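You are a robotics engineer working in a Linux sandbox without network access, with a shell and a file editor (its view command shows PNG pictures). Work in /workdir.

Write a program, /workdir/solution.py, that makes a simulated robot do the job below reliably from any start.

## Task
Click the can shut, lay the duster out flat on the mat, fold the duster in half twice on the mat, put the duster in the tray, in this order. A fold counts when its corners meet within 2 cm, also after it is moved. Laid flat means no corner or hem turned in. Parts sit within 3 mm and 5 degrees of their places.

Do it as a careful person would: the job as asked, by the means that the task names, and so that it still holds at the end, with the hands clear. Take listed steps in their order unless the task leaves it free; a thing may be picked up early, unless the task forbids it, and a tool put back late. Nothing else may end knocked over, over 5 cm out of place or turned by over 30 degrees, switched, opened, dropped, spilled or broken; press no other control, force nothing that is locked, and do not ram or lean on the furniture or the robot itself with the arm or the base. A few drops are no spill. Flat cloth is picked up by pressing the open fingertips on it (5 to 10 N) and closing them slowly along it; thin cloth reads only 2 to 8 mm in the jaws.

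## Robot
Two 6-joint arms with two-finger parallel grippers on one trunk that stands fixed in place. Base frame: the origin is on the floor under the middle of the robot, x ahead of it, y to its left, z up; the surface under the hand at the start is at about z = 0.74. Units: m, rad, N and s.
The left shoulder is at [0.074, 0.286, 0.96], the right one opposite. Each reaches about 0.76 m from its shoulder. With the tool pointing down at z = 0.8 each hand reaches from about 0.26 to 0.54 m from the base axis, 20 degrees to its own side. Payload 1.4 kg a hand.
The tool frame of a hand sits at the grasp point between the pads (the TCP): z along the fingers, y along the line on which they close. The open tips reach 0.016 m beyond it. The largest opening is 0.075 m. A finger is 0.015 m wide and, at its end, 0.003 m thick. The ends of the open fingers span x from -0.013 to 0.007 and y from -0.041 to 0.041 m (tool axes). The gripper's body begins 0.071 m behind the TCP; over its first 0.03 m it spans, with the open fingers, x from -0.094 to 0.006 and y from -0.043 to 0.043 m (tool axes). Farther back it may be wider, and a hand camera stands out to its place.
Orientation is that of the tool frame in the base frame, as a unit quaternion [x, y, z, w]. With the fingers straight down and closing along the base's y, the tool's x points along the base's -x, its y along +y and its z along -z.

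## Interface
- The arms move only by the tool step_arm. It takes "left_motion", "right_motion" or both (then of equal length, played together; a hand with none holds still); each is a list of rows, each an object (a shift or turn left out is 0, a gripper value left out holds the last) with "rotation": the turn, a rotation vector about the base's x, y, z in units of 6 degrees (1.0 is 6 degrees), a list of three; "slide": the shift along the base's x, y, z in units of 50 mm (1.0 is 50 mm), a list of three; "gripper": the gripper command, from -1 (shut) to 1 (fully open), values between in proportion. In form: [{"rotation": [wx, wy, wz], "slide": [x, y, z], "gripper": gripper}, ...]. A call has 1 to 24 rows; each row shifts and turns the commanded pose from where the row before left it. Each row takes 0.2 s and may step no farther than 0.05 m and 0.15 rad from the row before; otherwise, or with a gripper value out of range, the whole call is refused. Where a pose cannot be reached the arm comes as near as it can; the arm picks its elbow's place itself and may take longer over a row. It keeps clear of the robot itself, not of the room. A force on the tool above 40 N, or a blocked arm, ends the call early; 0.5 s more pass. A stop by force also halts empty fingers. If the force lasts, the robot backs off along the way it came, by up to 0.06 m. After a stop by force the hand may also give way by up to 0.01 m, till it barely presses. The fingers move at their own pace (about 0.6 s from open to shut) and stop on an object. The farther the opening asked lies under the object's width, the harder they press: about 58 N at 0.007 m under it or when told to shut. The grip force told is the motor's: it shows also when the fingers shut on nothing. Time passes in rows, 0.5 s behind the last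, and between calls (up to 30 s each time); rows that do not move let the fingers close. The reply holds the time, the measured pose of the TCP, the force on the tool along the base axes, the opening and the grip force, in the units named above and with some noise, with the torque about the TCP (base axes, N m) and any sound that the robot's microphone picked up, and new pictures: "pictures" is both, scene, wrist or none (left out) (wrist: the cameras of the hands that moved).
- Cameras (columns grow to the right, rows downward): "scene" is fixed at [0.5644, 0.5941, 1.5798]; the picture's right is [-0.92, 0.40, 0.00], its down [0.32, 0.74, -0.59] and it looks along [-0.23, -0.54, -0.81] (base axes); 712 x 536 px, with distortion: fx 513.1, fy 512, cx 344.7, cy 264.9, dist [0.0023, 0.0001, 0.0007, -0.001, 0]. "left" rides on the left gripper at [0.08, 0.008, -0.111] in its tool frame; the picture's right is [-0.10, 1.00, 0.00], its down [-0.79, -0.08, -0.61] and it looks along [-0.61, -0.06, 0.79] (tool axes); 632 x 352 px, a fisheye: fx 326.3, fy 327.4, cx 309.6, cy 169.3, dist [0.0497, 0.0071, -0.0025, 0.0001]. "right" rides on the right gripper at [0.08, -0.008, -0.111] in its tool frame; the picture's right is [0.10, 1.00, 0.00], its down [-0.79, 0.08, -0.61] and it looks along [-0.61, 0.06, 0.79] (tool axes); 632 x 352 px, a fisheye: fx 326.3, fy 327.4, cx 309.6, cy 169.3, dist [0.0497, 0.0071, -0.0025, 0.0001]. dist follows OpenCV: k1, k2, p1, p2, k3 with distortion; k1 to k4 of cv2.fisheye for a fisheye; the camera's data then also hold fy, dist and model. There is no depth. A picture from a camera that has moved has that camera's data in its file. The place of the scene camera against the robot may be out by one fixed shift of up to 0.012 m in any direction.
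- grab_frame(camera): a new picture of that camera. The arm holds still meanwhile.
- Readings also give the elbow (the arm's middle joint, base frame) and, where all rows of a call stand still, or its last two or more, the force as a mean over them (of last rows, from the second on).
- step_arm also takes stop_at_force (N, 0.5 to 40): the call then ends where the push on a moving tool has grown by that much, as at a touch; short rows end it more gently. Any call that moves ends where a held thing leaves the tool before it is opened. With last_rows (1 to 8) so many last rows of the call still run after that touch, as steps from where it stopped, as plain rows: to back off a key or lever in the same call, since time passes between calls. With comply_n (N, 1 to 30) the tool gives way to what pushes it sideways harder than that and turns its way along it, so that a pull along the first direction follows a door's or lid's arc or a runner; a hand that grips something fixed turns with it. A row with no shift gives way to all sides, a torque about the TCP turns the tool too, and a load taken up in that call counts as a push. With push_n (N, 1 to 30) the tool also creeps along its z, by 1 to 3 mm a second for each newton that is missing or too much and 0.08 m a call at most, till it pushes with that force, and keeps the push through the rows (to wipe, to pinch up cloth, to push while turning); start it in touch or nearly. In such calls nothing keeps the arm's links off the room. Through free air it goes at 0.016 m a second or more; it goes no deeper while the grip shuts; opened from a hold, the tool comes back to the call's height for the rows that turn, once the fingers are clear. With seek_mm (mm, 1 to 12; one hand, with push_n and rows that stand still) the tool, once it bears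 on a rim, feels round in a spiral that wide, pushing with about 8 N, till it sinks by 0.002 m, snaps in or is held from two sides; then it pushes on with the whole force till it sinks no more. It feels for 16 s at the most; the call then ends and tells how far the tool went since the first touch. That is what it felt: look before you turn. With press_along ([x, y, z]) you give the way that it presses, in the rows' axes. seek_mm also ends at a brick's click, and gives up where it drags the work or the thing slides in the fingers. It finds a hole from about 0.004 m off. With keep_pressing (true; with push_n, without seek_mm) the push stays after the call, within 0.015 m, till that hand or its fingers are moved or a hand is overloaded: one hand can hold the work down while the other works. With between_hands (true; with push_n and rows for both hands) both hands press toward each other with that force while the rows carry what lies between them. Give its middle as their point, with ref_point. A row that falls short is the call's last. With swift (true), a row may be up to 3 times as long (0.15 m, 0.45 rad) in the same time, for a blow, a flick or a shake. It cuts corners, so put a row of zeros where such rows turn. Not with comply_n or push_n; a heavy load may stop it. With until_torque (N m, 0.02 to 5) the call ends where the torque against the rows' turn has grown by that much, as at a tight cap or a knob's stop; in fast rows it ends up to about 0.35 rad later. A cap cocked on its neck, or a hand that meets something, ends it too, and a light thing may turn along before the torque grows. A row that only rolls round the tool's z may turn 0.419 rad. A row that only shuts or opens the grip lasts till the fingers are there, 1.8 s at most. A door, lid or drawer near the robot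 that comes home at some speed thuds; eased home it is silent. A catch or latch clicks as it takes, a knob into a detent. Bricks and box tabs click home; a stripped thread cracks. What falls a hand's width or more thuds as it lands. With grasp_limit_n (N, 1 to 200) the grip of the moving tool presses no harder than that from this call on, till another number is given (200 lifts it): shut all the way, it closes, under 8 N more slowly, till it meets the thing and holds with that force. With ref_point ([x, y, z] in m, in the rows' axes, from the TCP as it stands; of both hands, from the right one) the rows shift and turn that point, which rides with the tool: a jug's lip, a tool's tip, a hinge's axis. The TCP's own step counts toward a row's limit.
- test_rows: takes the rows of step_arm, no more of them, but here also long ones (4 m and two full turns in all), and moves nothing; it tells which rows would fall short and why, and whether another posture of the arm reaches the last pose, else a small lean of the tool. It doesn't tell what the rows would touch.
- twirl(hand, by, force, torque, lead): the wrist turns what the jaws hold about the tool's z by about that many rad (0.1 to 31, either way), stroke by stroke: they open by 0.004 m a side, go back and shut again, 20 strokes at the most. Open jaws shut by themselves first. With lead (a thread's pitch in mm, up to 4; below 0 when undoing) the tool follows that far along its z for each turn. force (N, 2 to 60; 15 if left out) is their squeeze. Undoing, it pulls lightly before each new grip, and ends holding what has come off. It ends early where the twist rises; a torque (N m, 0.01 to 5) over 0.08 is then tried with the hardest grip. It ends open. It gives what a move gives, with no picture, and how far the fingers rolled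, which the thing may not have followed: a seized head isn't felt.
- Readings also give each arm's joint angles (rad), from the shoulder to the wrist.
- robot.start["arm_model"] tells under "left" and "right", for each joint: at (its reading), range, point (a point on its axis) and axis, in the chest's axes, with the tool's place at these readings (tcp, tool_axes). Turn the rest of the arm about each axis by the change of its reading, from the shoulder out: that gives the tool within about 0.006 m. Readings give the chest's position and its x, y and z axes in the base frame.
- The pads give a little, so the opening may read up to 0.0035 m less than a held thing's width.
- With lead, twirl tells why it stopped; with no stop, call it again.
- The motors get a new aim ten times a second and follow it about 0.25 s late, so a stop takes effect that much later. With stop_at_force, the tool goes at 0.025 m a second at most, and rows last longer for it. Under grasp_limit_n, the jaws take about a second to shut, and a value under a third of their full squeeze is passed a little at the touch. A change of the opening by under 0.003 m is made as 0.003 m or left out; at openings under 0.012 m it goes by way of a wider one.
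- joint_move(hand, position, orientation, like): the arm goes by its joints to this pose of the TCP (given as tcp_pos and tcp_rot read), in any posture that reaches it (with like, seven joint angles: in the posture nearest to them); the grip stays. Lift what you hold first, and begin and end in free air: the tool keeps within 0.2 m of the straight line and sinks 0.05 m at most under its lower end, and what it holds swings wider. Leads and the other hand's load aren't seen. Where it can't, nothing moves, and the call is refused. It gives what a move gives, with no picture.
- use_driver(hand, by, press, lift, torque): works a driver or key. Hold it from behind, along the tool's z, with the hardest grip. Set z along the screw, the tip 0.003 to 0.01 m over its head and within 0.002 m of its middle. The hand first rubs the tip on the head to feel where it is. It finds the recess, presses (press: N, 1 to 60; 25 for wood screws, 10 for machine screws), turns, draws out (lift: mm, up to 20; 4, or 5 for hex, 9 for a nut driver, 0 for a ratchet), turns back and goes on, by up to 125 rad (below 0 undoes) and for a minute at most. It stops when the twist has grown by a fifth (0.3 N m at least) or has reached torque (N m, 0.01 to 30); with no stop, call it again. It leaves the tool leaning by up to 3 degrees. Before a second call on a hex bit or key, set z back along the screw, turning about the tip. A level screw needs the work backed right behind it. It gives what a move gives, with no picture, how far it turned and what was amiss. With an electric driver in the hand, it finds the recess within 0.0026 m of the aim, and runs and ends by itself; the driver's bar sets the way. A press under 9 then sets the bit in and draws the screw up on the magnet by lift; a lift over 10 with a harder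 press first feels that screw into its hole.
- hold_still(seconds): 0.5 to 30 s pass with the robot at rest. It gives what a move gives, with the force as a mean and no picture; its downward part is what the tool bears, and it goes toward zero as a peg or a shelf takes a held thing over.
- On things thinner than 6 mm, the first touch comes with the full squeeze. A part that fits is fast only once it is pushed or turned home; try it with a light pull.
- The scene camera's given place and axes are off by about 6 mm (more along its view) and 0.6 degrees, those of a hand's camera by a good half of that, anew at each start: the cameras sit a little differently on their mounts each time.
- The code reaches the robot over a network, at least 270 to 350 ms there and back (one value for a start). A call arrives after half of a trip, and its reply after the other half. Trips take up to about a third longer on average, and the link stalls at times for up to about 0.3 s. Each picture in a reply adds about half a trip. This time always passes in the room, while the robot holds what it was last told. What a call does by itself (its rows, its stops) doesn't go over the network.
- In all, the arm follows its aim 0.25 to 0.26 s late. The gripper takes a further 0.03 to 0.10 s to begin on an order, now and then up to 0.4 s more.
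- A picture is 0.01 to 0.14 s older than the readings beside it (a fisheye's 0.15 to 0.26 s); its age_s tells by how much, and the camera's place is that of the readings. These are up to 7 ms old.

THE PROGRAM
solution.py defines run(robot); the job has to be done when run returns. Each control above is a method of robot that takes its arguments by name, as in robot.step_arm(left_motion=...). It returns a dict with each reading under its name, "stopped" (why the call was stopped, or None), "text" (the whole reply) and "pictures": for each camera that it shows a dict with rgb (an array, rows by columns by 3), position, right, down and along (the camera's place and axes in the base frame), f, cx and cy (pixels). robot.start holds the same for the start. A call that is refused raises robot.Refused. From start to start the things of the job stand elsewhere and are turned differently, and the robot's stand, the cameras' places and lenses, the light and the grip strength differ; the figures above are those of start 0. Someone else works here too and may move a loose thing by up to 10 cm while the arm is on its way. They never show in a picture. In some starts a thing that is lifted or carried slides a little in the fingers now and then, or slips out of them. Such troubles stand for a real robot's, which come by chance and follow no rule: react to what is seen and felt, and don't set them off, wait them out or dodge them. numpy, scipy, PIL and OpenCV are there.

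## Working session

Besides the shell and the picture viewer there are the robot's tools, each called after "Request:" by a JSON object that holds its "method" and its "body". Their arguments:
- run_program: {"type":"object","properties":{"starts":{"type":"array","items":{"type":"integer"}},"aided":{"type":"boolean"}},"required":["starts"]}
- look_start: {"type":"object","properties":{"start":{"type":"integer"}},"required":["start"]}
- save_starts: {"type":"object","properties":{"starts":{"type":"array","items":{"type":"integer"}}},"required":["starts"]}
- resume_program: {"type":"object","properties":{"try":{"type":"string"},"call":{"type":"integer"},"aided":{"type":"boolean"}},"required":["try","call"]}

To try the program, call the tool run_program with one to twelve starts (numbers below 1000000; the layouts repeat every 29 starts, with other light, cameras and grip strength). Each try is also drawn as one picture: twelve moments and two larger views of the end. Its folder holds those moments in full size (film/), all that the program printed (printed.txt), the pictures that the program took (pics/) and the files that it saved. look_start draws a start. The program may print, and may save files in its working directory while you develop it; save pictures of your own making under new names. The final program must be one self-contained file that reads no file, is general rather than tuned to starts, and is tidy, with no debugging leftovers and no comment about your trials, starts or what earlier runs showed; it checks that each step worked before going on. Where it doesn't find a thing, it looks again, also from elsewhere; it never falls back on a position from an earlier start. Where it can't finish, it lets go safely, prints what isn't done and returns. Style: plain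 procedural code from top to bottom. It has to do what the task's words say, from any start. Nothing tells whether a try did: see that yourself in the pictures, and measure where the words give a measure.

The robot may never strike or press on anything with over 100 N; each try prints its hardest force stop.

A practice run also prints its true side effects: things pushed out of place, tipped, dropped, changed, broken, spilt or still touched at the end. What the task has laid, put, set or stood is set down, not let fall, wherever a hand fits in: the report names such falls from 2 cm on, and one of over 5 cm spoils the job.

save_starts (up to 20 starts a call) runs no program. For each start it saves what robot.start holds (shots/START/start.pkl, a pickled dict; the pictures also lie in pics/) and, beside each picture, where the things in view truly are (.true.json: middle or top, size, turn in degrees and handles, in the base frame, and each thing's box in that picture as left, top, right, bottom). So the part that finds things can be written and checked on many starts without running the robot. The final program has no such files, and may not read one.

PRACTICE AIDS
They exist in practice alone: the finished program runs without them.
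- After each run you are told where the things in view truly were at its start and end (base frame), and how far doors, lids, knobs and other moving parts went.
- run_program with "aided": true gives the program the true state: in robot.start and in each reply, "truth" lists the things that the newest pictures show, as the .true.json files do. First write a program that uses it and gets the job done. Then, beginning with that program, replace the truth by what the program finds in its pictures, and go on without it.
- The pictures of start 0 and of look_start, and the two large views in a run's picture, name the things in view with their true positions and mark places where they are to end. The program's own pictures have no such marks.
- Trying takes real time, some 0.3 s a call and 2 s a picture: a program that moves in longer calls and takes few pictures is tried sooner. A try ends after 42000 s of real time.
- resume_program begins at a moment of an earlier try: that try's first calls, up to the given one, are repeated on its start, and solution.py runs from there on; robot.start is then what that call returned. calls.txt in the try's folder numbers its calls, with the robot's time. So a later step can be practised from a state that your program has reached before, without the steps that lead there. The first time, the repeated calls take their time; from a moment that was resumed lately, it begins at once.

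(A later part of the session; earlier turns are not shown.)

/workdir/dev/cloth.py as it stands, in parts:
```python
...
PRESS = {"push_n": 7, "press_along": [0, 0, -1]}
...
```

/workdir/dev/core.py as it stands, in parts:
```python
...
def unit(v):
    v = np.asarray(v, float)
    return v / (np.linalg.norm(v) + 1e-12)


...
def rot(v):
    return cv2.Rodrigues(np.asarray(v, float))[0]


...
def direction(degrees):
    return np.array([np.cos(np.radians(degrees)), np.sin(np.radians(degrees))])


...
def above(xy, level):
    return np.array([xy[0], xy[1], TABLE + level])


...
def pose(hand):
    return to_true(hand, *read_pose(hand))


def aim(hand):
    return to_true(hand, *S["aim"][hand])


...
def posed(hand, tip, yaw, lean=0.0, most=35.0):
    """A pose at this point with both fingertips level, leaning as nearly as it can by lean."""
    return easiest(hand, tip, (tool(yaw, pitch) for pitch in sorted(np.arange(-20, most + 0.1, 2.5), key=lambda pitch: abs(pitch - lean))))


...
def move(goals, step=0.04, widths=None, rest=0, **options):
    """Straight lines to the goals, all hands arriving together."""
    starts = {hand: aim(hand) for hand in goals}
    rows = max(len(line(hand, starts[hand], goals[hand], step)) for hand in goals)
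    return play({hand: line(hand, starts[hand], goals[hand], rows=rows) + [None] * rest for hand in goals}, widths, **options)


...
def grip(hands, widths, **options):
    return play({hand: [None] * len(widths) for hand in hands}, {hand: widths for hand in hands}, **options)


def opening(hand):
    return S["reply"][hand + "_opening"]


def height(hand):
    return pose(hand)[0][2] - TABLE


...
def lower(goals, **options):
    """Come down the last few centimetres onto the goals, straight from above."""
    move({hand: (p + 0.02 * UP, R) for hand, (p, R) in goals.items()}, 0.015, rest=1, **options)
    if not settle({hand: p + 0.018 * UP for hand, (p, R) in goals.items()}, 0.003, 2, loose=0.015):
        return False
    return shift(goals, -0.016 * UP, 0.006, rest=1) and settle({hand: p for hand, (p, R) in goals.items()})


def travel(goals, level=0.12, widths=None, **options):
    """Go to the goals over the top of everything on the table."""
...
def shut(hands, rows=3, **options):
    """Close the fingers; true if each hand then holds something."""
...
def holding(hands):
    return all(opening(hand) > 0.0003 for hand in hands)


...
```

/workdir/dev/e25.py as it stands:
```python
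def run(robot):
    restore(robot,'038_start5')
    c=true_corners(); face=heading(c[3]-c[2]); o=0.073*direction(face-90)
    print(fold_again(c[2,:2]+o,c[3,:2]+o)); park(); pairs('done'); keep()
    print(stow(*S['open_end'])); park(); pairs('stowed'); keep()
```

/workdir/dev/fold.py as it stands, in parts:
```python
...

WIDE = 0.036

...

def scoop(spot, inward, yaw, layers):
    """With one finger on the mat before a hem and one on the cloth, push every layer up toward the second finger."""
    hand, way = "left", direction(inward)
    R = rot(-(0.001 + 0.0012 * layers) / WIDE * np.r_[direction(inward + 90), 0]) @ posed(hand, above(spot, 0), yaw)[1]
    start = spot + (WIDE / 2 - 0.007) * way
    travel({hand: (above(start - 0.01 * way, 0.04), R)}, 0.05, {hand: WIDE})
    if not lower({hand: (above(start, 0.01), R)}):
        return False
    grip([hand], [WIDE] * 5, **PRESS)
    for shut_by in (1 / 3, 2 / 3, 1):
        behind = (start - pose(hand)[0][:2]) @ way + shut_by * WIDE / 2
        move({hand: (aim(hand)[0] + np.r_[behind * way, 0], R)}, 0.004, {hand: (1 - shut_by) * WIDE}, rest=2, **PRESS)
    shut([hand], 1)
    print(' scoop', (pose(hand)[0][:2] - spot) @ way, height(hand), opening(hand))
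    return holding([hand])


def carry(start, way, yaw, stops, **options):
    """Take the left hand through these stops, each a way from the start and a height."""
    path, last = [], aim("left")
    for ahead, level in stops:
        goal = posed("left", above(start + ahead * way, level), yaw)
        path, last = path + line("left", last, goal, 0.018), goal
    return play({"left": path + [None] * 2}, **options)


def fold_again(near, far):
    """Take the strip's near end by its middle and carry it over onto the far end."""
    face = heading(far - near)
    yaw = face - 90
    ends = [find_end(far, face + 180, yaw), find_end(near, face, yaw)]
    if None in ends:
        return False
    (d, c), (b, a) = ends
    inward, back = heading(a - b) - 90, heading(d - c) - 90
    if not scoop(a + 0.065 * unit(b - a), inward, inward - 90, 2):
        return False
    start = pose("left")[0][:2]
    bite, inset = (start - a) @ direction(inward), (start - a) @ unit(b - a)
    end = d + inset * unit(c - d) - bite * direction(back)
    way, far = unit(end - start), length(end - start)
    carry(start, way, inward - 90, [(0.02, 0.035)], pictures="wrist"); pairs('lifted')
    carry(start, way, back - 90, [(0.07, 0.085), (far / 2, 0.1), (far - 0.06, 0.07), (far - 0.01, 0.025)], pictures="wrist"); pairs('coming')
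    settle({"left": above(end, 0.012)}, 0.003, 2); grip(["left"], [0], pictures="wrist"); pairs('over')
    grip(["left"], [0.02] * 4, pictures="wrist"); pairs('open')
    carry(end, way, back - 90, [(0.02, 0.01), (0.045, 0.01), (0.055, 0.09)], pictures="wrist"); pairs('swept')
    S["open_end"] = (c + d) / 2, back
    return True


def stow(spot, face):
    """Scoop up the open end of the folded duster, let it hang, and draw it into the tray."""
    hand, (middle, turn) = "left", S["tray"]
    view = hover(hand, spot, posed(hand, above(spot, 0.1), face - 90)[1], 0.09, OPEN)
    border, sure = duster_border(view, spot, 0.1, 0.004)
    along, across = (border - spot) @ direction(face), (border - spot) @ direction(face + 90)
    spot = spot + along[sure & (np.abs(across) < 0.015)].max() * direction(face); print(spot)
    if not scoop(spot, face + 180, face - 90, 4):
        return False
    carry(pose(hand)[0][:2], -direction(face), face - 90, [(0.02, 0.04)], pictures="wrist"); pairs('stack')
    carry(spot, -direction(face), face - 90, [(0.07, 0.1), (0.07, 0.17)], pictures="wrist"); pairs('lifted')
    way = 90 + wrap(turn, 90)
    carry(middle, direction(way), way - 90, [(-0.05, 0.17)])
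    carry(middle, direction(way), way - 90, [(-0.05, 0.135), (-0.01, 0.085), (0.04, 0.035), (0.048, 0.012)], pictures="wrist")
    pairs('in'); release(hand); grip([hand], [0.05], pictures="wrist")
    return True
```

```bash
cd /workdir/dev; cat cloth.py; echo ------; cat see.py; echo ------; cat e26.py; echo -----; cat e18.py
```

```text
# ---------------------------------------------------------------- handling the duster

PRESS = {"push_n": 7, "press_along": [0, 0, -1]}


def obstacles(hand):
    """Posts on the can, the tray and the other hand."""
    other = OTHER[hand]
    return np.vstack([ring(S["can"], 0.03, 0.045), tray_posts(*S["tray"]), hand_points(*pose(other), opening(other))])


def facing(hand, xy, yaw, lean=0, width=0.04, flips=(0, 180)):
    """The cheapest way to stand on a point with the fingers facing about along yaw or against it: its cost, turn and flip."""
    p, posts, best = above(xy, 0.0), obstacles(hand), (np.inf, None, 0)
    for flip in flips:
        for off in (0, 15, -15, 30, -30, 45, -45):
            cost = abs(off) / 30 + flip / 180
            if cost < best[0]:
                R = posed(hand, p, yaw + flip + off, lean)[1]
                cost += (4 * (1 + R[2, 2]) + 30 * max(0, 0.2 - margin(hand, p, R))
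                         + 200 * max(0, 0.015 - clearance(hand_points(p, R, width), posts)))
                best = min(best, (cost, R, flip), key=lambda choice: choice[0])
    return best


def hover(hand, xy, R, distance, width=0.04):
    """Look at a point from this far back along the fingers."""
    travel({hand: (above(xy, 0.0) - distance * R[:, 2] + 0.5 * max(0, distance - 0.06) * R[:, 0], R)}, 0.1, {hand: width}, pictures="wrist")
    return hand_view(hand)


def pinch(hand, xy, R, width=0.04):
    """Press the open fingertips on flat cloth, close them slowly and lift a little."""
    if not lower({hand: (above(xy, 0.008), R)}, widths={hand: width}):
        return False
    grip([hand], [width] * 5, **PRESS)
    shut([hand], 6, **PRESS)
    z = height(hand)
    move({hand: (above(aim(hand)[0], 0.02), R)}, 0.012, rest=1)
    print(" pinch %s yaw %.0f lean %.0f z %.1f o %.1f" % (hand, heading(R[:, 1]) - 90, np.degrees(np.arcsin(-R[2, 0])), z * 1000, opening(hand) * 1000))
    return holding([hand])


def take_corner(hand, corner, flips=(0, 180)):
    """Pinch a corner that lies flat, after a close look at it."""
    for bite in (0.012, 0.017, 0.022):
        cost, R, S["flip"][hand] = facing(hand, corner["tip"], corner["inward"], flips=flips)
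        near = [c for c in corners_in(hover(hand, corner["tip"], R, 0.07), corner["tip"], 0.1)
                if length(c["tip"] - corner["tip"]) < 0.035 and abs(wrap(c["inward"] - corner["inward"])) < 45]
        if not near or cost > 6:
            return False
        corner = min(near, key=lambda c: length(c["tip"] - corner["tip"]))
        if pinch(hand, corner["point"] + bite * direction(corner["inward"]), R):
            return True
    return False


def take_tip(hand, middle, tip):
    """Creep up on a tip that stands out of the heap till the fingers catch its very end."""
    outward = unit(tip - middle)
    for distance in (0.14, 0.06):
        R = facing(hand, tip, heading(-outward), 20, flips=(0,))[1]
        border, sure = duster_border(hover(hand, tip, R, distance), tip, 0.12, 0.012)
        near = border[sure & (np.linalg.norm(border - tip, axis=1) < 0.3 * distance)]
        if not len(near):
            return False
        tip = near[np.argmax(near @ outward)]
    ahead = unit(-R[:2, 0])
    lower({hand: (above(tip - 0.014 * ahead, 0.004), R)})
    for k in range(9):
        if shut([hand]):
            print(" crept", k, opening(hand))
            return True
        grip([hand], [0.04])
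        move({hand: (aim(hand)[0] + above(tip + (0.005 * k - 0.009) * ahead, 0.004) - pose(hand)[0], R)}, rest=1)
    return False


def trail(hand, twist):
    """Let the duster hang from one hand, then draw it onto the mat so that its lowest corner trails flat; gives that corner."""
    side, other = SIDE[hand], OTHER[hand]
    start = np.array([S["mat"][0] / 2 + 0.19, np.clip(S["mat"][1] - 0.13 * side, -0.05, 0.28)])
    way, yaw = direction(100 * side), -side * (70 + twist)
    move({hand: posed(hand, above(aim(hand)[0], max(0.2, height(hand))), heading(aim(hand)[1][:, 1]) - 90, 20, 70)}, 0.03)
    move({hand: posed(hand, above((start + aim(hand)[0][:2]) / 2, 0.42), yaw, 30, 70)}, 0.03)
    move({hand: posed(hand, above(start, 0.43), yaw, 30, 70)}, 0.03, rest=4)
    report("hang")
    for along, level in ((0.0, 0.39), (0.1, 0.32), (0.31, 0.13)):
        move({hand: posed(hand, above(start + along * way, level), yaw, 20, 70)}, 0.025)
    if not holding([hand]):
        return None
    spot, held = start + 0.01 * way, pose(hand)[0][:2]
    tips = corners_in(hover(other, spot, posed(other, above(spot, 0.1), 80 * side)[1], 0.17, OPEN), spot, 0.19)
    return max(tips, key=lambda c: length(c["tip"] - held), default=None)


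def hold_apart(x, y, span, level, yaw=40, step=0.025, **options):
    """Both hands side by side across the table, turned toward each other."""
    return move({hand: posed(hand, above((x, y + span / 2 * SIDE[hand]), level), (S["flip"][hand] / 2 - yaw) * SIDE[hand], 100 * level, 70)
                 for hand in HANDS}, step, **options)


def near_edge():
    return max(S["mat"][0] - S["mat"][3] + 0.02, 0.245)


def find_neighbour(hand):
    """With a corner in one hand, bring the next corner out onto the mat and take it with the other hand."""
    other, k = OTHER[hand], HANDS.index(hand)
    for twist in (0, 30, -30, 0):
        tail = trail(hand, twist)
        print(" tail", tail and (tail["tip"], round(tail["angle"]), tail["hems"], round(length(tail["tip"] - pose(hand)[0][:2]), 3)))
        if tail is None or tail["clean"] and tail["hems"][k] > 0.05:
            break
        park([other])
    else:
        return False
    if tail is None:
        return False
    spot = tail["tip"] + 0.06 * tail["ways"][k]
    yaw = heading(pose(hand)[0][:2] - spot)
    R = facing(other, spot, yaw, flips=(0,))[1]
    travel({other: (above(spot, 0.04), R)}, 0.06, {other: 0.04})
    if not any(pinch(other, spot + bite * tail["ways"][1 - k], R) for bite in (0.01, 0.016)):
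        return False
    S["flip"] = {"left": 0, "right": 0}
    x, y = near_edge(), S["mat"][1]
    hold_apart(x + 0.06, y, 0.26, 0.2, 60)
    hold_apart(x, y, 0.3, 0.27, 60, rest=2)
    report("hang2")
    for along, level in ((0.0, 0.24), (0.1, 0.17), (0.27, 0.05)):
        hold_apart(x + along, y, 0.3, level, 50)
    if not holding(HANDS):
        return False
    grip([other], [0.02, 0.04, 0.04])
    spot, held = np.array([x + 0.07, y]), pose(hand)[0][:2]
    tips = [c for c in corners_in(hover(other, spot, posed(other, above(spot, 0.1), 30 * SIDE[hand])[1], 0.16, OPEN), spot, 0.19)
            if c["clean"] and 0.2 < length(c["tip"] - held) < 0.31]
    print(" next", [(c["tip"], c["hems"], round(length(c["tip"] - held), 3)) for c in tips]); report("wedge")
    return bool(tips) and take_corner(other, min(tips, key=lambda c: c["tip"][0]), (0,))


def lay_out():
    """Let the duster hang from two corners, then draw it flat onto the mat toward the robot."""
    x, y = near_edge(), S["mat"][1]
    middle = (aim("left")[0] + aim("right")[0]) / 2
    hold_apart(middle[0], middle[1], 0.22, 0.15)
    hold_apart(x + 0.15, y, 0.25, 0.34)
    hold_apart(x + 0.3, y, 0.26, 0.34, rest=3)
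    report("hang3")
    for along, level in ((0.35, 0.29), (0.25, 0.21), (0.12, 0.1), (0.012, 0.012)):
        hold_apart(x + along, y, 0.26, level)
    return holding(HANDS)


def let_go(hands=HANDS):
    grip(hands, [0.01, 0.02, 0.03, 0.04, 0.04])
    shift(hands, 0.06 * UP, 0.02)
    park()
------


# ---------------------------------------------------------------- seeing the duster

HEM = 0.29
STEP = 0.002


def covered(view):
    """The pixels that the robot itself fills."""
    log = view["log"]
    mask = tidy((np.ptp(log, axis=2) < 0.22) & (log.max(2) < 4.3), 5).astype(np.uint8)
    if view["name"] == "scene":
        return mask
    points = project(view, hand_points(*to_true(view["name"], view["pivot"], view["tool"]), view["opening"]))
    fingers = points[:30].reshape(5, 2, 3, 2)
    for part in (fingers[:, 0], fingers[:, 1], fingers[4]):
        cv2.fillConvexPoly(mask, cv2.convexHull(part.reshape(-1, 2).astype(np.int32)), 1)
    return cv2.dilate(mask, np.ones((9, 9), np.uint8))


def duster_borders(view, centre, half, level=0.003):
    """The outlines of the duster's visible parts, largest first: points anticlockwise in even steps, and which are not hidden."""
    cell = 0.0015 if half > 0.2 else 0.001
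    grid, log, seen = overhead(view, centre, half, level, cell)
    hidden = ~seen | (overhead(dict(view, log=covered(view)), centre, half, level, cell)[1] > 0)
    hidden[[0, -1]] = hidden[:, [0, -1]] = True
    hidden = cv2.dilate(hidden.astype(np.uint8), np.ones((5, 5), np.uint8)) > 0
    borders = []
    for part in blobs(tidy(colour(log, "yellow") & seen), 0.0005 / cell ** 2):
        columns, rows = max(cv2.findContours(part.astype(np.uint8), cv2.RETR_EXTERNAL, cv2.CHAIN_APPROX_NONE)[0], key=len)[:, 0].T
        points = sum(np.roll(grid[rows, columns], k, axis=0) for k in (-1, 0, 1)) / 3
        walked = np.r_[0, np.cumsum(np.linalg.norm(np.diff(points, axis=0), axis=1))]
        picks = np.searchsorted(walked, np.arange(0, walked[-1], STEP))
        if cv2.contourArea(points.astype(np.float32), True) < 0:
            picks = picks[::-1]
        borders.append((points[picks], ~hidden[rows, columns][picks]))
    return borders


def duster_border(view, centre, half, level=0.003):
    return (duster_borders(view, centre, half, level) or [(np.zeros((0, 2)), np.zeros(0, bool))])[0]


def hem_from(border, sure, start, way):
    """The straight stretch of outline that leaves a point: a point on it, its direction and its length."""
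    found = border[start], unit(border[(start + 10 * way) % len(border)] - border[start]), 0.0
    for reach in (0.025, 0.04, 0.06, 0.08, 0.12, 0.16, 0.2, 0.25):
        picks = (start + way * np.arange(4, int(reach / STEP))) % len(border)
        middle = border[picks].mean(0)
        along, across = np.linalg.svd(border[picks] - middle, full_matrices=False)[2]
        if not sure[picks].all() or np.abs((border[picks] - middle) @ across).max() > 0.002 + 0.025 * reach:
            break
        found = (middle, along * np.sign(along @ found[1]), reach) if reach < 0.1 else found[:2] + (reach,)
    return found


def corners_of(border, sure):
    """The outline's tips. Ways and hems are the directions and straight lengths to the right and left, seen from outside."""
    ahead, behind = np.roll(border, -10, axis=0) - border, np.roll(border, 10, axis=0) - border
    angles = np.degrees(np.arctan2(behind[:, 1], behind[:, 0]) - np.arctan2(ahead[:, 1], ahead[:, 0])) % 360
    sharpest = np.min([np.roll(angles, k) for k in range(-7, 8)], axis=0) if len(border) else angles
    corners = []
    for i in np.nonzero((angles == sharpest) & (angles < 140) & sure)[0]:
        (a, right, hem_a), (b, left, hem_b) = hem_from(border, sure, i, 1), hem_from(border, sure, i, -1)
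        angle, tip = (heading(left) - heading(right)) % 360, border[i]
        if 60 < angle < 120 and min(hem_a, hem_b) > 0:
            tip = a + right * np.linalg.solve(np.c_[right, -left], b - a)[0]
        blunt = np.linalg.norm(border - tip, axis=1).min()
        corners.append({"tip": tip, "point": border[i], "angle": angle, "inward": heading(right) + angle / 2, "ways": (right, left),
                        "hems": (hem_a, hem_b), "blunt": blunt, "clean": abs(angle - 90) < 15 and min(hem_a, hem_b) > 0.03 and blunt < 0.008})
    return corners


def corners_in(view, centre, half, level=0.003):
    return [corner for part in duster_borders(view, centre, half, level) for corner in corners_of(*part)]
------
def scoop2(spot, inward, yaw, tilt, W, adv, pitch=0):
    hand, way = "left", direction(inward)
    R = rot(-np.radians(tilt) * np.r_[direction(inward + 90), 0]) @ posed(hand, above(spot, 0), yaw, pitch)[1]
    start = spot + (W / 2 - 0.008) * way
    travel({hand: (above(start - 0.01 * way, 0.04), R)}, 0.06, {hand: W})
    lower({hand: (above(start, 0.008+W/2*np.radians(tilt)), R)})
    grip([hand], [W] * 5, pictures='wrist', **PRESS)
    for k in (1 / 3, 2 / 3, 1):
        behind = (start - pose(hand)[0][:2]) @ way + k * adv
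        move({hand: (aim(hand)[0] + np.r_[behind * way, -W/6*np.radians(tilt)], R)}, 0.004, {hand: (1 - k) * W}, rest=2, pictures='wrist', **PRESS)
    shut([hand], 1)
    print(' scoop', tilt, W, (pose(hand)[0][:2] - spot) @ way, height(hand), opening(hand))
    shift([hand],np.r_[0.01*way,0.04],0.012,rest=1,pictures='wrist'); print(opening(hand))
    shift([hand],-np.r_[0.02*way,0.028],0.012,rest=1); grip([hand],[0.02]*3); shift([hand],0.05*UP)
def run(robot):
    restore(robot,'038_start5')
    c=true_corners(); f=heading(c[3]-c[2]); u=direction(f); n=direction(f+90)
    scoop2(c[2,:2]-0.07*n,f,f-90,14,0.036,0.018)
    c=true_corners(); scoop2(c[2,:2]+0.16*u+0.002*n,f-90,f,6,0.07,0.0)
    c=true_corners(); scoop2(c[3,:2]-0.06*n,f+180,f-90,25,0.04,0.02)
-----
def setup(robot):
    begin(robot); survey(); frame(); park(); S['flip']={'left':0,'right':0}
    S['can']=search(CAN,'right'); clear_mat(); keep()
def heap():
    v=look(); border,sure=duster_border(v,S['mat'][:2]+[0.05,-0.2],0.35,0.02)
    middle=border.mean(0); R=posed('right',above(middle,0.1),heading(middle-shoulder('right')[:2]),10)[1]
    border,sure=duster_border(hover('right',middle,R,0.2,OPEN),middle,0.19,0.015)
    middle=(border.min(0)+border.max(0))/2
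    tip=border[np.argmax(border@direction(-135))]
    c=true_corners(); print('tip',tip-c[1,:2],c[1,2])
    return middle,tip
def run(robot):
    setup(robot)
    if take_tip('right',*heap()) and find_neighbour('right'): lay_out()
    let_go(); report('end'); keep()
```

```bash
cd /workdir/dev; cat things.py; echo ------; cat can.py; echo ------; cat tray.py; echo; cat off.py last.py crop.py callat.sh
```

```text
# ---------------------------------------------------------------- finding things

CAN = {"colour": "yellow", "radius": 0.0255, "height": 0.038}
LID = {"colour": "greenish", "radius": 0.0285, "height": 0.012}
TRAY_SIDE, TRAY_HEIGHT = 0.225, 0.03


def ring_mean(image, inner, outer):
    steps = np.arange(-int(outer), int(outer) + 1)
    far = np.hypot(*np.meshgrid(steps, steps))
    kernel = ((far >= inner) & (far <= outer)).astype(np.float32)
    return cv2.filter2D(image.astype(np.float32), -1, kernel / kernel.sum())


def find_disc(view, disc, centre, reach, level=None):
    """The middle of a round top within reach of a point, and how much of its rim shows (0 to 1)."""
    cell = 0.002 if reach > 0.2 else 0.001 if reach > 0.03 else 0.0005
    level, place = level or disc["height"], camera_pose(view)[0]
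    grid, log, seen = overhead(view, centre, reach + disc["radius"] + 0.02, level, cell)
    log = cv2.GaussianBlur(log, (0, 0), 0.8)
    toward, drop = (place[:2] - centre[:2]) / cell, disc["height"] / (place[2] - TABLE - level + disc["height"])
    gx, gy = (cv2.Sobel(log, -1, *order) / (8000 * cell) for order in ((0, 1), (1, 0)))
    radius, score = disc["radius"] / cell, np.zeros(seen.shape, np.float32)
    for angle in range(0, 180, 6):
        c, s = direction(angle)
        edge = np.linalg.norm(c * gx + s * gy, axis=2) - np.linalg.norm(c * gy - s * gx, axis=2)
        edge = (np.clip(edge, 0, None) / (np.abs(edge) + 0.04) * seen).astype(np.float32)
        for spoke in (radius * direction(angle), -radius * direction(angle)):
            foot = reach < 0.03 and (toward - spoke) @ spoke > 0
            rims = [(spoke, 0.4), (spoke + drop * (toward - spoke), 0.6)] if foot else [(spoke, 1.0)]
            for (x, y), weight in rims:
                score += weight / 60 * cv2.warpAffine(edge, np.float32([[1, 0, -y], [0, 1, -x]]), edge.shape)
    paint = colour(log, disc["colour"]) & seen
    score *= (ring_mean(paint, 0, 0.85 * radius) > 0.45) & (np.linalg.norm(grid - centre[:2], axis=2) < reach)
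    if disc is CAN:
        score *= 1 - ring_mean(paint, 1.15 * radius, 1.35 * radius)
    best = np.unravel_index(score.argmax(), score.shape)
    near = np.clip(score - 0.85 * score[best], 0, None) * (np.linalg.norm(grid - grid[best], axis=2) < 0.005) + 1e-12
    return np.tensordot(near, grid, 2) / near.sum(), float(score[best])


def find_tray(view):
    """The tray's middle and turn, or None if the view does not show all of it."""
    cell, centre = 0.002, S["mat"][:2] + [0, 0.25]
    grid, foot, _ = overhead(view, centre, 0.36, 0.002, cell)
    _, rim, seen = overhead(view, centre, 0.36, TRAY_HEIGHT, cell)
    for part in blobs(tidy(colour(foot, "blue") & colour(rim, "blue") & seen), 0.01 / cell ** 2):
        middle, size, turn = cv2.minAreaRect(grid[part].astype(np.float32))
        if np.abs(np.array(size) - TRAY_SIDE).max() < 0.022:
            return np.array(middle), wrap(turn, 90)
    return None


def ring(centre, radius, top):
    return np.array([above(centre + radius * direction(a), top) for a in range(0, 360, 15)])


def clutter(view, centre, reach):
    """Posts on the coloured things that lie round a point."""
    grid, log, seen = overhead(view, centre, reach, 0.005, 0.003)
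    mask = tidy((np.ptp(log, axis=2) > 0.45) & (log.max(2) > 4) & ~colour(log, "green") & seen, 2)
    return np.c_[grid[mask], np.where(colour(log, "yellow")[mask], TABLE + 0.06, TABLE + 0.03)][::2]


def hand_view(hand):
    return views()[hand] if hand in S["reply"].get("pictures", {}) else look(hand)


def search(disc, hand):
    """Find a disc in the scene picture, or else by sweeping the hand's camera over the table."""
    centre = S["mat"][:2] + [0, -0.2]
    xy, score = find_disc(look(), disc, centre, 0.4)
    for spot in centre + [(-0.08, -0.05), (0.06, -0.05), (-0.08, -0.25), (0.0, 0.12)]:
        if score > 0.35:
            break
        travel({hand: posed(hand, above(spot, 0.24), 0)}, pictures="wrist")
        xy, score = find_disc(hand_view(hand), disc, spot, 0.22)
    return xy if score > 0.35 else None


def search_tray():
    """Find the tray in the scene picture, or else from high above with the left hand's camera."""
    tray = find_tray(look())
    for dx, dy in ((0.0, 0.3), (-0.06, 0.25), (0.06, 0.35)):
        if tray is None:
            travel({"left": posed("left", above(S["mat"][:2] + [dx + 0.03, dy], 0.36), 0, 10)}, pictures="wrist")
            tray = find_tray(hand_view("left"))
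    return tray


def tray_posts(middle, turn):
    along = np.linspace(-1, 1, 21)[:, None]
    return np.array([above(xy, TRAY_HEIGHT) for a in turn + np.arange(0, 360, 90)
                     for xy in middle + TRAY_SIDE / 2 * (direction(a) + along * direction(a + 90))])
------


# ---------------------------------------------------------------- the can

def stance(hand, places, width, posts, leans=(0, -5, 5, -10, 10, -15, 15, 20)):
    """The turn at each of these places, and one lean for all, that is easy to reach and clear of the posts."""
    def best_turn(p, lean):
        outward = heading(p - shoulder(hand))
        return min((abs(off) / 90 + 30 * max(0, 0.2 - margin(hand, p, tool(outward + off, lean)))
                    + 150 * max(0, 0.025 - clearance(hand_points(p, tool(outward + off, lean), width), posts)), outward + off)
                   for off in range(-90, 91, 15))

    options = {lean: [best_turn(p, lean) for p in places] for lean in leans}
    lean = min(leans, key=lambda lean: abs(lean) / 20 + sum(cost for cost, _ in options[lean]))
    return [tool(yaw, lean) for _, yaw in options[lean]], lean


def take_lid(hand, lid, level, can):
    """Grip the lid, which lies at this height; gives the hand's lean, or None."""
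    places, posts = [above(lid, level + 0.002), above(can, 0.032)], np.zeros((0, 3))
    for distance, reach in ((0.12, 0.13), (0.04, 0.025)):
        (R, _), lean = stance(hand, places, OPEN, posts)
        travel({hand: (places[0] - distance * R[:, 2], R)}, 0.1, {hand: OPEN}, pictures="wrist")
        view = hand_view(hand)
        lid, score = find_disc(view, LID, lid, reach, level + LID["height"])
        if score < 0.35:
            return None
        places[0] = above(lid, level + 0.002)
        if level == 0:
            posts = clutter(view, lid, 0.12)
    spot = places[0] + 0.004 * R[:, 0] * [1, 1, 0]
    if lower({hand: (spot, R)}):
        S["lid_level"] = height(hand) - level
        grip([hand], [0], grasp_limit_n=24)
    return lean if 0.05 < opening(hand) < 0.064 else None


def seat_lid(hand, can, lean):
    """Carry the lid to the can and feel it down over the rim; gives the can's place, or None."""
    aside, level, width = 0.075, 0.085, 6
    for _ in range(6):
        (R,), _ = stance(hand, [above(can, 0.032)], 0.06, np.zeros((0, 3)), [lean])
        side = R[:, 1] * np.sign(R[:, 1] @ (S["lid_from"][0] - above(can, 0.04)))
        travel({hand: (above(can, 0.04) + aside * side - (level - 0.04) * R[:, 2] - 0.015 * R[:, 0], R)}, 0.085, pictures="wrist")
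        view, tip = hand_view(hand), pose(hand)[0][:2]
        lid, rim = find_disc(view, LID, tip, 0.02, height(hand) + LID["height"] - S["lid_level"])
        if rim < 0.3 or opening(hand) < 0.05:
            return None
        seen, rim = find_disc(view, CAN, can, 0.13)
        print("can", seen, rim, lid - tip)
        ready = rim > 0.35 and length(seen - can) < 0.025 and aside > 0
        can, aside, level = (seen, 0.075, 0.085) if rim > 0.35 else (can, 0.0, 0.18)
        if ready:
            spot = tip + find_disc(view, CAN, can, 0.01)[0] - lid
            travel({hand: (above(spot, 0.056), R)}, 0.085)
            settle({hand: above(spot, 0.047)}, 0.0012, 4)
            grip([hand], [0] * 8, push_n=8, seek_mm=width, press_along=[0, 0, -1])
            show("seek", [hand])
            if height(hand) - S["lid_level"] < 0.035 or width > 8:
                return can
            width += 2
    return None


def put_lid_down(hand):
    """Set a lid that is still in the hand back on the table, and open the hand."""
    if opening(hand) > 0.02 and opening(hand) < 0.07:
        travel({hand: (S["lid_from"][0] + 0.02 * UP, S["lid_from"][1])}, 0.085)
        shift([hand], -0.025 * UP, 0.005, stop_at_force=5)
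    grip([hand], [OPEN] * 2, grasp_limit_n=200)


def press_lid(hand, can):
    """Press on the lid with the fingertips; gives where it lies and the height of its top, or None."""
    R = aim(hand)[1]
    move({hand: (above(can, 0.04) - 0.045 * R[:, 2], R)}, 0.02, rest=2, pictures="wrist")
    lid, score = find_disc(hand_view(hand), LID, can, 0.025, 0.045)
    if score < 0.35:
        return None
    for off in (0.004, -0.006):
        if "snap" in S["heard"] or "click" in S["heard"]:
            break
        spot = lid + off * R[:2, 0]
        move({hand: (above(spot, 0.065), R)}, 0.02, {hand: 0.02}, rest=2)
        settle({hand: above(spot, 0.056)})
        grip([hand], [0.02] * 14, push_n=30, press_along=[0, 0, -1])
        S["lid_top"] = height(hand)
        show("press", [hand])
        move({hand: (above(aim(hand)[0], 0.09), R)}, 0.012, rest=1)
        travel({hand: aim(hand)}, 0.05)
    return lid


def close_can():
    hand, lid, level = "right", None, 0.0
    for _ in range(6):
        if level == 0:
            park()
            can, lid = search(CAN, hand), search(LID, hand)
            if can is None or lid is None:
                continue
        lean = take_lid(hand, lid, level, can)
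        S["lid_from"], S["heard"], level = pose(hand), "", 0.0
        can = None if lean is None else seat_lid(hand, can, lean)
        if can is None:
            put_lid_down(hand)
            continue
        grip([hand], [OPEN] * 2, grasp_limit_n=200)
        lid = press_lid(hand, can)
        if "snap" in S["heard"] or "click" in S["heard"]:
            S["can"] = can
            return True
        if lid is not None:
            level = S["lid_top"] - LID["height"]
    return False
------


# ---------------------------------------------------------------- the tray

def wall_grip(tray, wall, along, flip, lean):
    """The hand's pose on one of the tray's walls."""
    middle, turn = tray
    xy = middle + (TRAY_SIDE / 2 - 0.003) * direction(turn + wall) + along * direction(turn + wall + 90)
    return above(xy, 0.013), tool(turn + wall + flip, lean)


def slide_tray(tray, goal, posts):
    """Slide the tray by one wall; gives the hand's poses at the start and the end, or None."""
    hand = "left"
    goal = goal[0], tray[1] + wrap(goal[1] - tray[1], 90)

    def cost(choice):
        poses = [wall_grip(place, *choice) for place in (tray, goal)]
        return (abs(choice[1]) * 10 + abs(choice[3]) / 20 + 30 * max(0, 0.3 - min(margin(hand, *p) for p in poses))
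                + sum(abs(wrap(heading(-R[:, 0]) - heading(p - shoulder(hand)))) / 180 for p, R in poses)
                + 150 * max(0, 0.03 - min(clearance(hand_points(*p, 0.045), posts) for p in poses)))

    choice = min(((wall, along, flip, lean) for wall in (0, 90, 180, 270) for along in (-0.06, 0, 0.06)
                  for flip in (-90, 90) for lean in (0, 10, 20)), key=cost)
    p, R = wall_grip(tray, *choice)
    travel({hand: (p + 0.035 * UP, R)}, widths={hand: 0.045})
    settle({hand: p + 0.03 * UP}, 0.004)
    if not (shift([hand], -0.028 * UP, 0.005, stop_at_force=8) and settle({hand: p}, 0.003)):
        return None
    grip([hand], [0], grasp_limit_n=25)
    if not 0.0015 < opening(hand) < 0.012:
        return None
    before, off = pose(hand), aim(hand)[0] - pose(hand)[0]
    rows = int(max(length(goal[0] - tray[0]) / 0.015, abs(goal[1] - tray[1]) / 4)) + 1
    path = [wall_grip((tray[0] + t * (goal[0] - tray[0]), tray[1] + t * (goal[1] - tray[1])), *choice) for t in np.arange(1, rows + 1) / rows]
    play({hand: [(q + off * UP, Q) for q, Q in path] + [None] * 2})
    settle({hand: path[-1][0]}, 0.004, 1)
    return before, pose(hand)


def move_tray(goal, posts, tolerance):
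    """Bring the tray to a place, looking after each slide. The place that it came from is kept."""
    slid = None
    for attempt in range(5):
        tray = search_tray()
        if tray is None:
            park()
            continue
        if slid and "tray_home" not in S:
            (p0, R0), (p1, R1) = slid
            back = R0 @ R1.T
            S["tray_home"] = p0[:2] + back[:2, :2] @ (tray[0] - p1[:2]), tray[1] + heading(back[:, 0])
        S["tray"], place = tray, goal(tray)
        if length(place[0] - tray[0]) < tolerance and abs(wrap(place[1] - tray[1], 90)) < 6:
            return True
        if attempt < 4:
            slid = slide_tray(tray, place, posts)
            grip(["left"], [0.045] * 2, grasp_limit_n=200)
            shift(["left"], 0.06 * UP, 0.02)
            park()
    return False


def clear_mat():
    """Slide the tray off the mat, to its left."""
    x, y, turn, _, half = S["mat"]
    return move_tray(lambda tray: (np.array([np.clip(tray[0][0], x - 0.05, 0.5), y + half + 0.145]), np.degrees(turn)), np.zeros((0, 3)), 0.015)

# offline access to the pictures of a run
import sys,glob,cv2,numpy as np,json,pickle,os
exec(open('/workdir/dev/core.py').read()); exec(open('/workdir/dev/things.py').read())
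np.set_printoptions(precision=3, suppress=True, linewidth=170)
_s=pickle.load(open('/workdir/shots/0/start.pkl','rb')); MOUNT={}
for h in HANDS:
    p,R=read_pose(h,_s); c=_s['pictures'][h]; MOUNT[h]=R.T@(np.array(c['position'])-p), R.T@np.array([c['right'],c['down'],c['along']]).T
def state(run):
    S.clear(); S.update(pickle.load(open(run+'/state.pkl','rb')))
def view_of(f,w=0.04):
    j=json.load(open(f[:-4]+'.json')); j['rgb']=cv2.imread(f)[:,:,::-1].copy(); name=f[:-4].split('_')[-1]; rep=None
    if name!='scene':
        R=np.array([j['right'],j['down'],j['along']]).T@MOUNT[name][1].T; R=Rotation.from_matrix(R)
        rep={name+'_opening':w,name+'_tcp_pos':np.array(j['position'])-R.apply(MOUNT[name][0]),name+'_tcp_rot':R.as_quat()}
    return make_view(name,rep,j)
def true_of(n):
    T={}
    for f in glob.glob(f'/workdir/shots/{n%29}/pics/*.true.json'):
        for t in json.load(open(f))['things']: T[t['name']+('_top' if 'top' in t and t['name']=='tray' else '')]=t
    return T
def mine(T,p): return S['mat'][:2]+rot([0,0,S['mat'][2]])[:2,:2]@(np.array(p[:2])-T['mat']['top'][:2])
def replay_survey(run):
    fs=sorted(glob.glob(run+'/pics/*.png')); S.clear()
    S.update(edges=[], white={}, tip={hand: np.zeros(3) for hand in HANDS}, error={"scene": np.zeros(6), "left": np.zeros(ERROR_TERMS), "right": np.zeros(ERROR_TERMS)})
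    fs=[f for f in fs if int(os.path.basename(f)[:3])>0]
    find_mat(view_of([f for f in fs if 'scene' in f][0])); shots={}
    for h in HANDS:
        shots[h]=[view_of(f) for f in [f for f in fs if h in os.path.basename(f)][:4]]
        for v in shots[h]: remember_edges(v)
    calibrate((40, 20, 10, 5, 3, 1.5, 1.5))
    for h in HANDS: S['tip'][h]=find_fingertips(h,shots[h])
    return shots
exec(open('/workdir/dev/see.py').read())
def top(v,c,half,level=0.003,size=260,mark=True,tag=''):
    g=np.linspace(half,-half,size); X,Y=np.meshgrid(c[0]+g,c[1]+g,indexing='ij')
    px=project(v,np.c_[X.ravel(),Y.ravel(),np.full(X.size,TABLE+level)]).reshape(size,size,2)
    im=sample(v['rgb'],px)[:,:,::-1].copy()
    im[(px[...,0]<0)|(px[...,1]<0)|(px[...,0]>v['rgb'].shape[1])|(px[...,1]>v['rgb'].shape[0])]=0
    P=lambda p: tuple(int(x) for x in ((half-(np.array(p[:2])-c))/2/half*size)[::-1])
    if mark:
        for k in corners_in(v,np.array(c),half,level):
            col=(255,0,0) if k['clean'] else (0,0,255)
            for w,l in zip(k['ways'],k['hems']): cv2.line(im,P(k['tip']),P(k['tip']+w*max(l,0.005)),col,1)
    cv2.putText(im,tag,(3,12),0,.42,(255,255,255),2); cv2.putText(im,tag,(3,12),0,.42,(0,0,200),1)
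    return im
def tile(ims,cols):
    ims=list(ims)
    while len(ims)%cols: ims.append(0*ims[0])
    cv2.imwrite('/workdir/tmp/a.png',np.vstack([np.hstack(ims[i:i+cols]) for i in range(0,len(ims),cols)]))
def pics(r,name,first=0,last=9999): return [f for f in sorted(glob.glob(r+f'/pics/*{name}.png')) if first<=int(os.path.basename(f).split('_')[0])<=last]
def tagof(f): return f.split('/')[-3][9:]+':'+os.path.basename(f)[:5]
import sys,glob,cv2,numpy as np,os
r=sorted(glob.glob('/workdir/runs/*'))[-1] if sys.argv[1]=='-' else '/workdir/runs/'+sys.argv[1]
n=int(sys.argv[2]); cols=int(sys.argv[3]) if len(sys.argv)>3 else 3; W=1260//cols
fs=[f for f in sorted(glob.glob(r+'/pics/*.png')) if 'scene' not in f or len(sys.argv)>4][-n:]
ims=[]
for f in fs:
    im=cv2.imread(f)
    if 'scene' in f: im=im[130:130+264,120:120+474]
    im=cv2.resize(im,(W,W*352//632),interpolation=cv2.INTER_AREA); cv2.putText(im,os.path.basename(f)[:-4],(3,12),0,.45,(0,0,255),1); ims.append(im)
while len(ims)%cols: ims.append(0*ims[0])
cv2.imwrite('/workdir/tmp/a.png',np.vstack([np.hstack(ims[i:i+cols]) for i in range(0,len(ims),cols)]))
import sys,glob,cv2,numpy as np,os
r=sorted(glob.glob('/workdir/runs/*'))[-1] if sys.argv[1]=='-' else '/workdir/runs/'+sys.argv[1]
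n=int(sys.argv[2]); cols=int(sys.argv[3]); W=1260//cols
fs=[f for f in sorted(glob.glob(r+'/pics/*.png')) if 'scene' not in f][-n:]
ims=[]
for f in fs:
    im=cv2.imread(f)[50:210,215:415]; im=np.clip(im*1.25,0,255).astype(np.uint8)
    im=cv2.resize(im,(W,W*160//200),interpolation=cv2.INTER_CUBIC); cv2.putText(im,os.path.basename(f)[:-4],(3,12),0,.45,(0,0,255),1); ims.append(im)
while len(ims)%cols: ims.append(0*ims[0])
cv2.imwrite('/workdir/tmp/a.png',np.vstack([np.hstack(ims[i:i+cols]) for i in range(0,len(ims),cols)]))
#!/bin/bash
awk -v t=$2 '$2>=t-3 && $2<=t+3' /workdir/runs/$1/calls.txt | tr '\n' ';'; echo
```

```bash
cd /workdir/dev; python3 - <<'P'
s=open('fold.py').read()
a=s.index('def scoop('); b=s.index('def carry(')
s=s[:a]+'''def scoop(spot, inward, yaw, tilt):
    """With one finger on the mat before a hem and one on the cloth, push every layer up between the two."""
    hand, way, drop = "left", direction(inward), WIDE / 2 * np.radians(tilt)
    start = spot + (WIDE / 2 - 0.008) * way
    R = rot(-np.radians(tilt) * np.r_[direction(inward + 90), 0]) @ posed(hand, above(start, 0), yaw)[1]
    travel({hand: (above(start - 0.01 * way, 0.04), R)}, 0.05, {hand: WIDE})
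    if not lower({hand: (above(start, 0.008 + drop), R)}):
        return False
    grip([hand], [WIDE] * 5, **PRESS)
    for width in (2 / 3 * WIDE, WIDE / 3, 0):
        behind = (start - pose(hand)[0][:2]) @ way
        move({hand: (aim(hand)[0] + np.r_[behind * way, -drop / 3], R)}, 0.004, {hand: width}, rest=2, **PRESS)
    shut([hand], 1)
    print(' scoop', (pose(hand)[0][:2] - spot) @ way, height(hand), opening(hand))
    return holding([hand])


'''+s[b:]
s=s.replace('WIDE = 0.036','WIDE = 0.07').replace('inward, inward - 90, 2):','inward, inward - 90, 6):').replace('face - 90, 4):','face - 90, 8):')
s=s.replace('a + 0.065 * unit(b - a)','(a + b) / 2')
open('fold.py','w').write(s)
P
./mk.sh core.py things.py can.py tray.py see.py cloth.py fold.py dbg.py e25.py
```

```text
dups ['play']
```

Request:
{"method": "resume_program", "body": {"try": "038_start5", "call": 114, "aided": true}}

```text
start 5: the program ran to its end; ended at 307 s after 40 calls; force stops 0; side effects: buffing cloth is still touched; picture: runs/059_start5/film.png
truly, at the start (base frame, m): wax can middle [0.385, -0.018, 0.759], turned 49.0 degrees; wax can lid middle [0.328, -0.136, 0.746], turned 102.0 degrees; duster middle [0.566, -0.032, 0.761], its own corners [[0.52, 0.029, 0.741], [0.477, -0.042, 0.762], [0.624, -0.02, 0.742], [0.635, 0.037, 0.754]], 22% lying open; mat top [0.46, 0.205, 0.74], turned -90.0 degrees; tray top [0.529, 0.399, 0.744], turned -69.0 degrees; crayon middle [0.371, -0.261, 0.748], turned -20.0 degrees; tray middle [0.529, 0.399, 0.755], turned -69.0 degrees
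truly, at the end (base frame, m): wax can middle [0.385, -0.018, 0.759], turned 49.0 degrees; wax can lid middle [0.328, -0.136, 0.746], turned 102.0 degrees; duster middle [0.527, 0.238, 0.745], its own corners [[0.546, 0.335, 0.747], [0.548, 0.338, 0.749], [0.549, 0.332, 0.75], [0.545, 0.332, 0.741]], 26% lying open; mat top [0.46, 0.205, 0.74], turned -90.0 degrees; tray middle [0.503, 0.522, 0.755], turned -90.0 degrees; crayon middle [0.371, -0.261, 0.748], turned -20.0 degrees; blue shorts middle [0.475, -0.525, 0.766], its own corners (two of the hem, then the upper outer ends) [[0.503, -0.448, 0.741], [0.511, -0.625, 0.741], [0.47, -0.514, 0.761], [0.5, -0.505, 0.768]], the middle of its top edge [0.515, -0.454, 0.765], 21% lying open
end [array([0.533, 0.317]), array([0.613, 0.179])]
end [array([0.354, 0.035]), array([0.277, 0.163])]
 scoop 0.030169438701993005 0.0007365292752432584 0.0065
lifted open 0.47 top 0.780 [[530, 315, 9], [291, 164, 9], [286, 162, 7], [533, 313, 1]] [28, 1, 29, 1, 29, 28]
coming open 0.27 top 0.790 [[531, 315, 10], [488, 293, 50], [468, 269, 36], [533, 313, 1]] [6, 3, 9, 1, 8, 7]
over open 0.25 top 0.775 [[532, 315, 8], [530, 303, 35], [490, 275, 24], [532, 313, 1]] [3, 5, 6, 1, 6, 4]
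open open 0.25 top 0.773 [[532, 315, 8], [535, 312, 23], [493, 280, 30], [532, 313, 1]] [2, 5, 6, 1, 6, 2]
swept open 0.26 top 0.764 [[549, 334, 7], [551, 337, 13], [554, 331, 13], [549, 331, 1]] [1, 1, 1, 1, 1, 1]
True
done open 0.26 top 0.764 [[549, 334, 7], [551, 337, 13], [554, 331, 13], [549, 331, 1]] [1, 1, 1, 1, 1, 1]
[0.599 0.264]
False
stowed open 0.26 top 0.763 [[549, 334, 7], [551, 337, 9], [552, 331, 10], [548, 331, 1]] [0, 1, 1, 1, 1, 1]
```

```bash
cd /workdir/dev; python3 last.py - 30 5 s; r=$(ls -d ../runs/* | tail -1); cat $r/printed.txt | tail -30
```

```text
end [array([0.533, 0.317]), array([0.613, 0.179])]
end [array([0.354, 0.035]), array([0.277, 0.163])]
 scoop 0.030169438701993005 0.0007365292752432584 0.0065
lifted open 0.47 top 0.780 [[530, 315, 9], [291, 164, 9], [286, 162, 7], [533, 313, 1]] [28, 1, 29, 1, 29, 28]
coming open 0.27 top 0.790 [[531, 315, 10], [488, 293, 50], [468, 269, 36], [533, 313, 1]] [6, 3, 9, 1, 8, 7]
over open 0.25 top 0.775 [[532, 315, 8], [530, 303, 35], [490, 275, 24], [532, 313, 1]] [3, 5, 6, 1, 6, 4]
open open 0.25 top 0.773 [[532, 315, 8], [535, 312, 23], [493, 280, 30], [532, 313, 1]] [2, 5, 6, 1, 6, 2]
swept open 0.26 top 0.764 [[549, 334, 7], [551, 337, 13], [554, 331, 13], [549, 331, 1]] [1, 1, 1, 1, 1, 1]
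True
done open 0.26 top 0.764 [[549, 334, 7], [551, 337, 13], [554, 331, 13], [549, 331, 1]] [1, 1, 1, 1, 1, 1]
[0.599 0.264]
False
stowed open 0.26 top 0.763 [[549, 334, 7], [551, 337, 9], [552, 331, 10], [548, 331, 1]] [0, 1, 1, 1, 1, 1]
```

View /workdir/tmp/a.png

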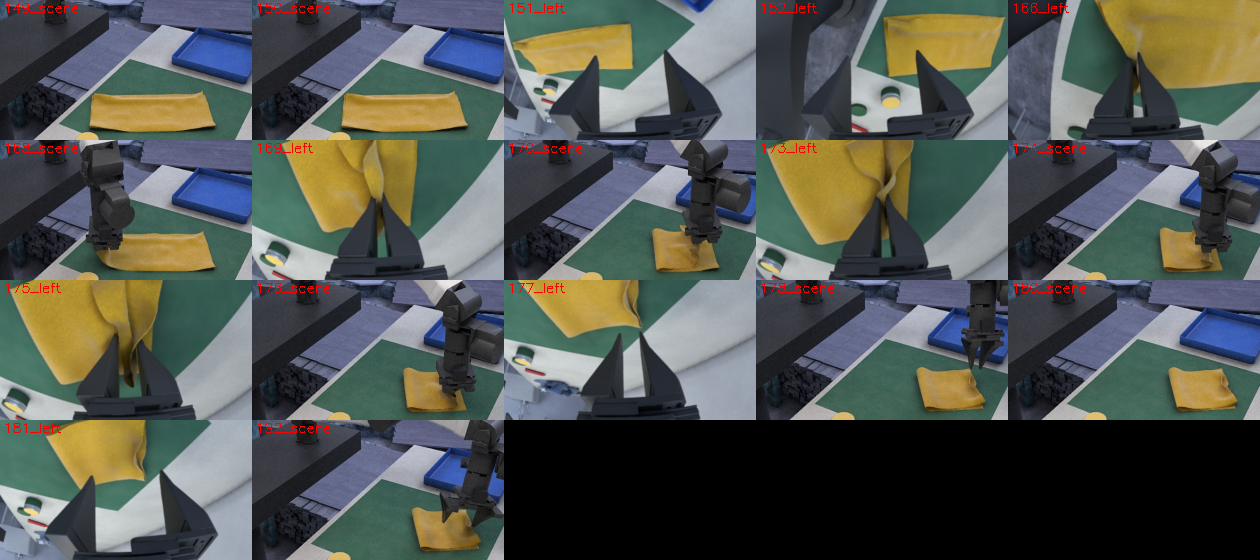

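```bash
cd /workdir/dev; r=$(ls -d ../runs/* | tail -1); tail -32 $r/log.txt | cut -c1-200; python3 - <<'P'
import cv2,numpy as np
r='/workdir/runs/059_start5/pics/'
a=[cv2.imread(r+f) for f in ('175_left.png','177_left.png','181_left.png')]
s=cv2.imread(r+'180_scene.png')[230:406,330:646]; a.append(cv2.resize(s,(632,352),interpolation=cv2.INTER_CUBIC))
cv2.imwrite('/workdir/tmp/a.png',np.vstack([np.hstack(a[:2]),np.hstack(a[2:])]))
P
```

```text
241 travel<hover l [508 349 114] d[ 6 -2 -4] y-58 p19 r0.7 f[-4 -1 -1] o75.1  
244 travel<hover l [276 154 127] d[3 5 3] y-59 p-1 r-0.2 f[ 2 -2  0] o75.1  
247 travel<scoop l [322 110  44] d[ 8 -3 -4] y-58 p-1 r5.5 f[-1  2  1] o69.9  
248 lower<scoop l [329 113  37] d[10  0 -5] y-58 p-1 r5.6 f[-2  1  1] o69.9  
250 settle<lower l [339 112  29] d[10  1 -5] y-58 p-1 r5.6 f[-2  1  0] o69.9  
251 lower<scoop l [342 109  16] d[ 7  4 -7] y-58 p-0 r5.7 f[-2  1  1] o69.9  
252 settle<lower l [343 109  13] d[ 3  7 -8] y-58 p-0 r5.9 f[-1 -1  2] o69.9  
254 settle<lower l [338 114   8] d[ 4  6 -4] y-58 p-1 r5.8 f[1 0 1] o69.9  
255 settle<lower l [338 114   8] d[ 5  5 -1] y-58 p-1 r5.8 f[ 0 -1  1] o69.9  
257 scoop<fold_again l [340 112   4] d[ 3  7 -9] y-58 p-0 r5.9 f[0 0 7] o69.9  
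258 scoop<fold_again l [337 110   2] d[ 6  9 -9] y-58 p-0 r5.1 f[-2 -1  6] o47.0  
260 scoop<fold_again l [335 109   1] d[10 11 -9] y-58 p-0 r4.4 f[-4 -1  7] o23.2  
261 scoop<fold_again l [342 114   1] d[ 8  9 -9] y-58 p-0 r5.9 f[-4 -2 10] o6.5  
262 shut<scoop l [342 114   1] d[ 8  9 -9] y-58 p-0 r5.9 f[-2 -2 10] o6.5  
264 carry<fold_again l [346 128  18] d[12 -3 17] y-58 p-2 r-0.0 f[-2  0 -1] o6.5  
269 carry<fold_again l [529 232  26] d[ 7  0 -1] y-58 p1 r0.6 f[-6  1  0] o6.5  
271 settle<fold_again l [550 235  12] d[ 2  2 -1] y-58 p2 r1.4 f[-7  2  1] o6.5  
272 settle<fold_again l [543 237   4] d[4 2 8] y-59 p1 r0.6 f[ 6 -2  2] o6.5  
273 fold_again<run l [543 237   4] d[4 2 8] y-59 p1 r0.6 f[ 6 -1  2] o6.5  
281 fold_again<run l [543 236   4] d[4 3 8] y-59 p1 r0.7 f[0 0 1] o20.5  
285 carry<fold_again l [584 265  67] d[ 8  0 23] y-58 p25 r-1.3 f[ 1  0 -2] o19.4  
290 travel<park l [221 409 221] d[-1  1  9] y20 p-0 r0.0 f[2 1 1] o74.5 r [ 218 -412  231] d[ 2  2 -1] y-20 p-0 r-0.3 f[-1  1 -1] o74.8  
294 travel<hover l [545 289  79] d[ 6 -2  1] y-58 p19 r0.2 f[-2  1  1] o74.5  
296 travel<scoop l [590 257  41] d[0 0 0] y-60 p16 r-4.0 f[-1 -1  1] o69.7   left hand out of reach, approached as far as the arm can: row 3 (row 3: the arm can't take that pose from this posture; sho
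298 lower<scoop l [565 254  36] d[11 -4 -3] y-59 p14 r-9.0 f[1 2 1] o69.7  
299 settle<lower l [562 254  33] d[0 0 0] y-59 p13 r-9.8 f[-1  1  0] o69.7   left hand out of reach, approached as far as the arm can: row 1 (row 1: joint 4 at its end (1 is at the shoulder); short by
300 settle<lower l [564 254  37] d[0 0 0] y-59 p14 r-9.2 f[-4  1  0] o69.7   left hand out of reach, approached as far as the arm can: row 1 (row 1: joint 4 at its end (1 is at the shoulder); short by
302 lower<scoop l [553 255  10] d[10  0 11] y-59 p12 r-11.4 f[ 1 -1  0] o69.4  
303 settle<lower l [569 253  25] d[0 0 0] y-59 p14 r-8.6 f[-2  0  1] o69.7   left hand out of reach, approached as far as the arm can: row 1 (row 1: the arm can't take that pose from this posture; sho
304 settle<lower l [563 252  10] d[0 0 0] y-59 p13 r-9.9 f[-2  2  0] o69.7   left hand out of reach, approached as far as the arm can: row 1 (row 1: the arm can't take that pose from this posture; sho
305 settle<lower l [565 252  13] d[0 0 0] y-59 p13 r-9.6 f[0 0 1] o69.7   left hand out of reach, approached as far as the arm can: row 1 (row 1: the arm can't take that pose from this posture; short 
306 travel<park l [556 251  19] d[0 0 0] y-59 p12 r-11.3 f[0 0 0] o74.5 r [ 218 -412  231] d[ 2  2 -1] y-20 p-0 r-0.3 f[-2  1 -2] o74.8   left hand out of reach, approached as far as the arm can: row 
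```

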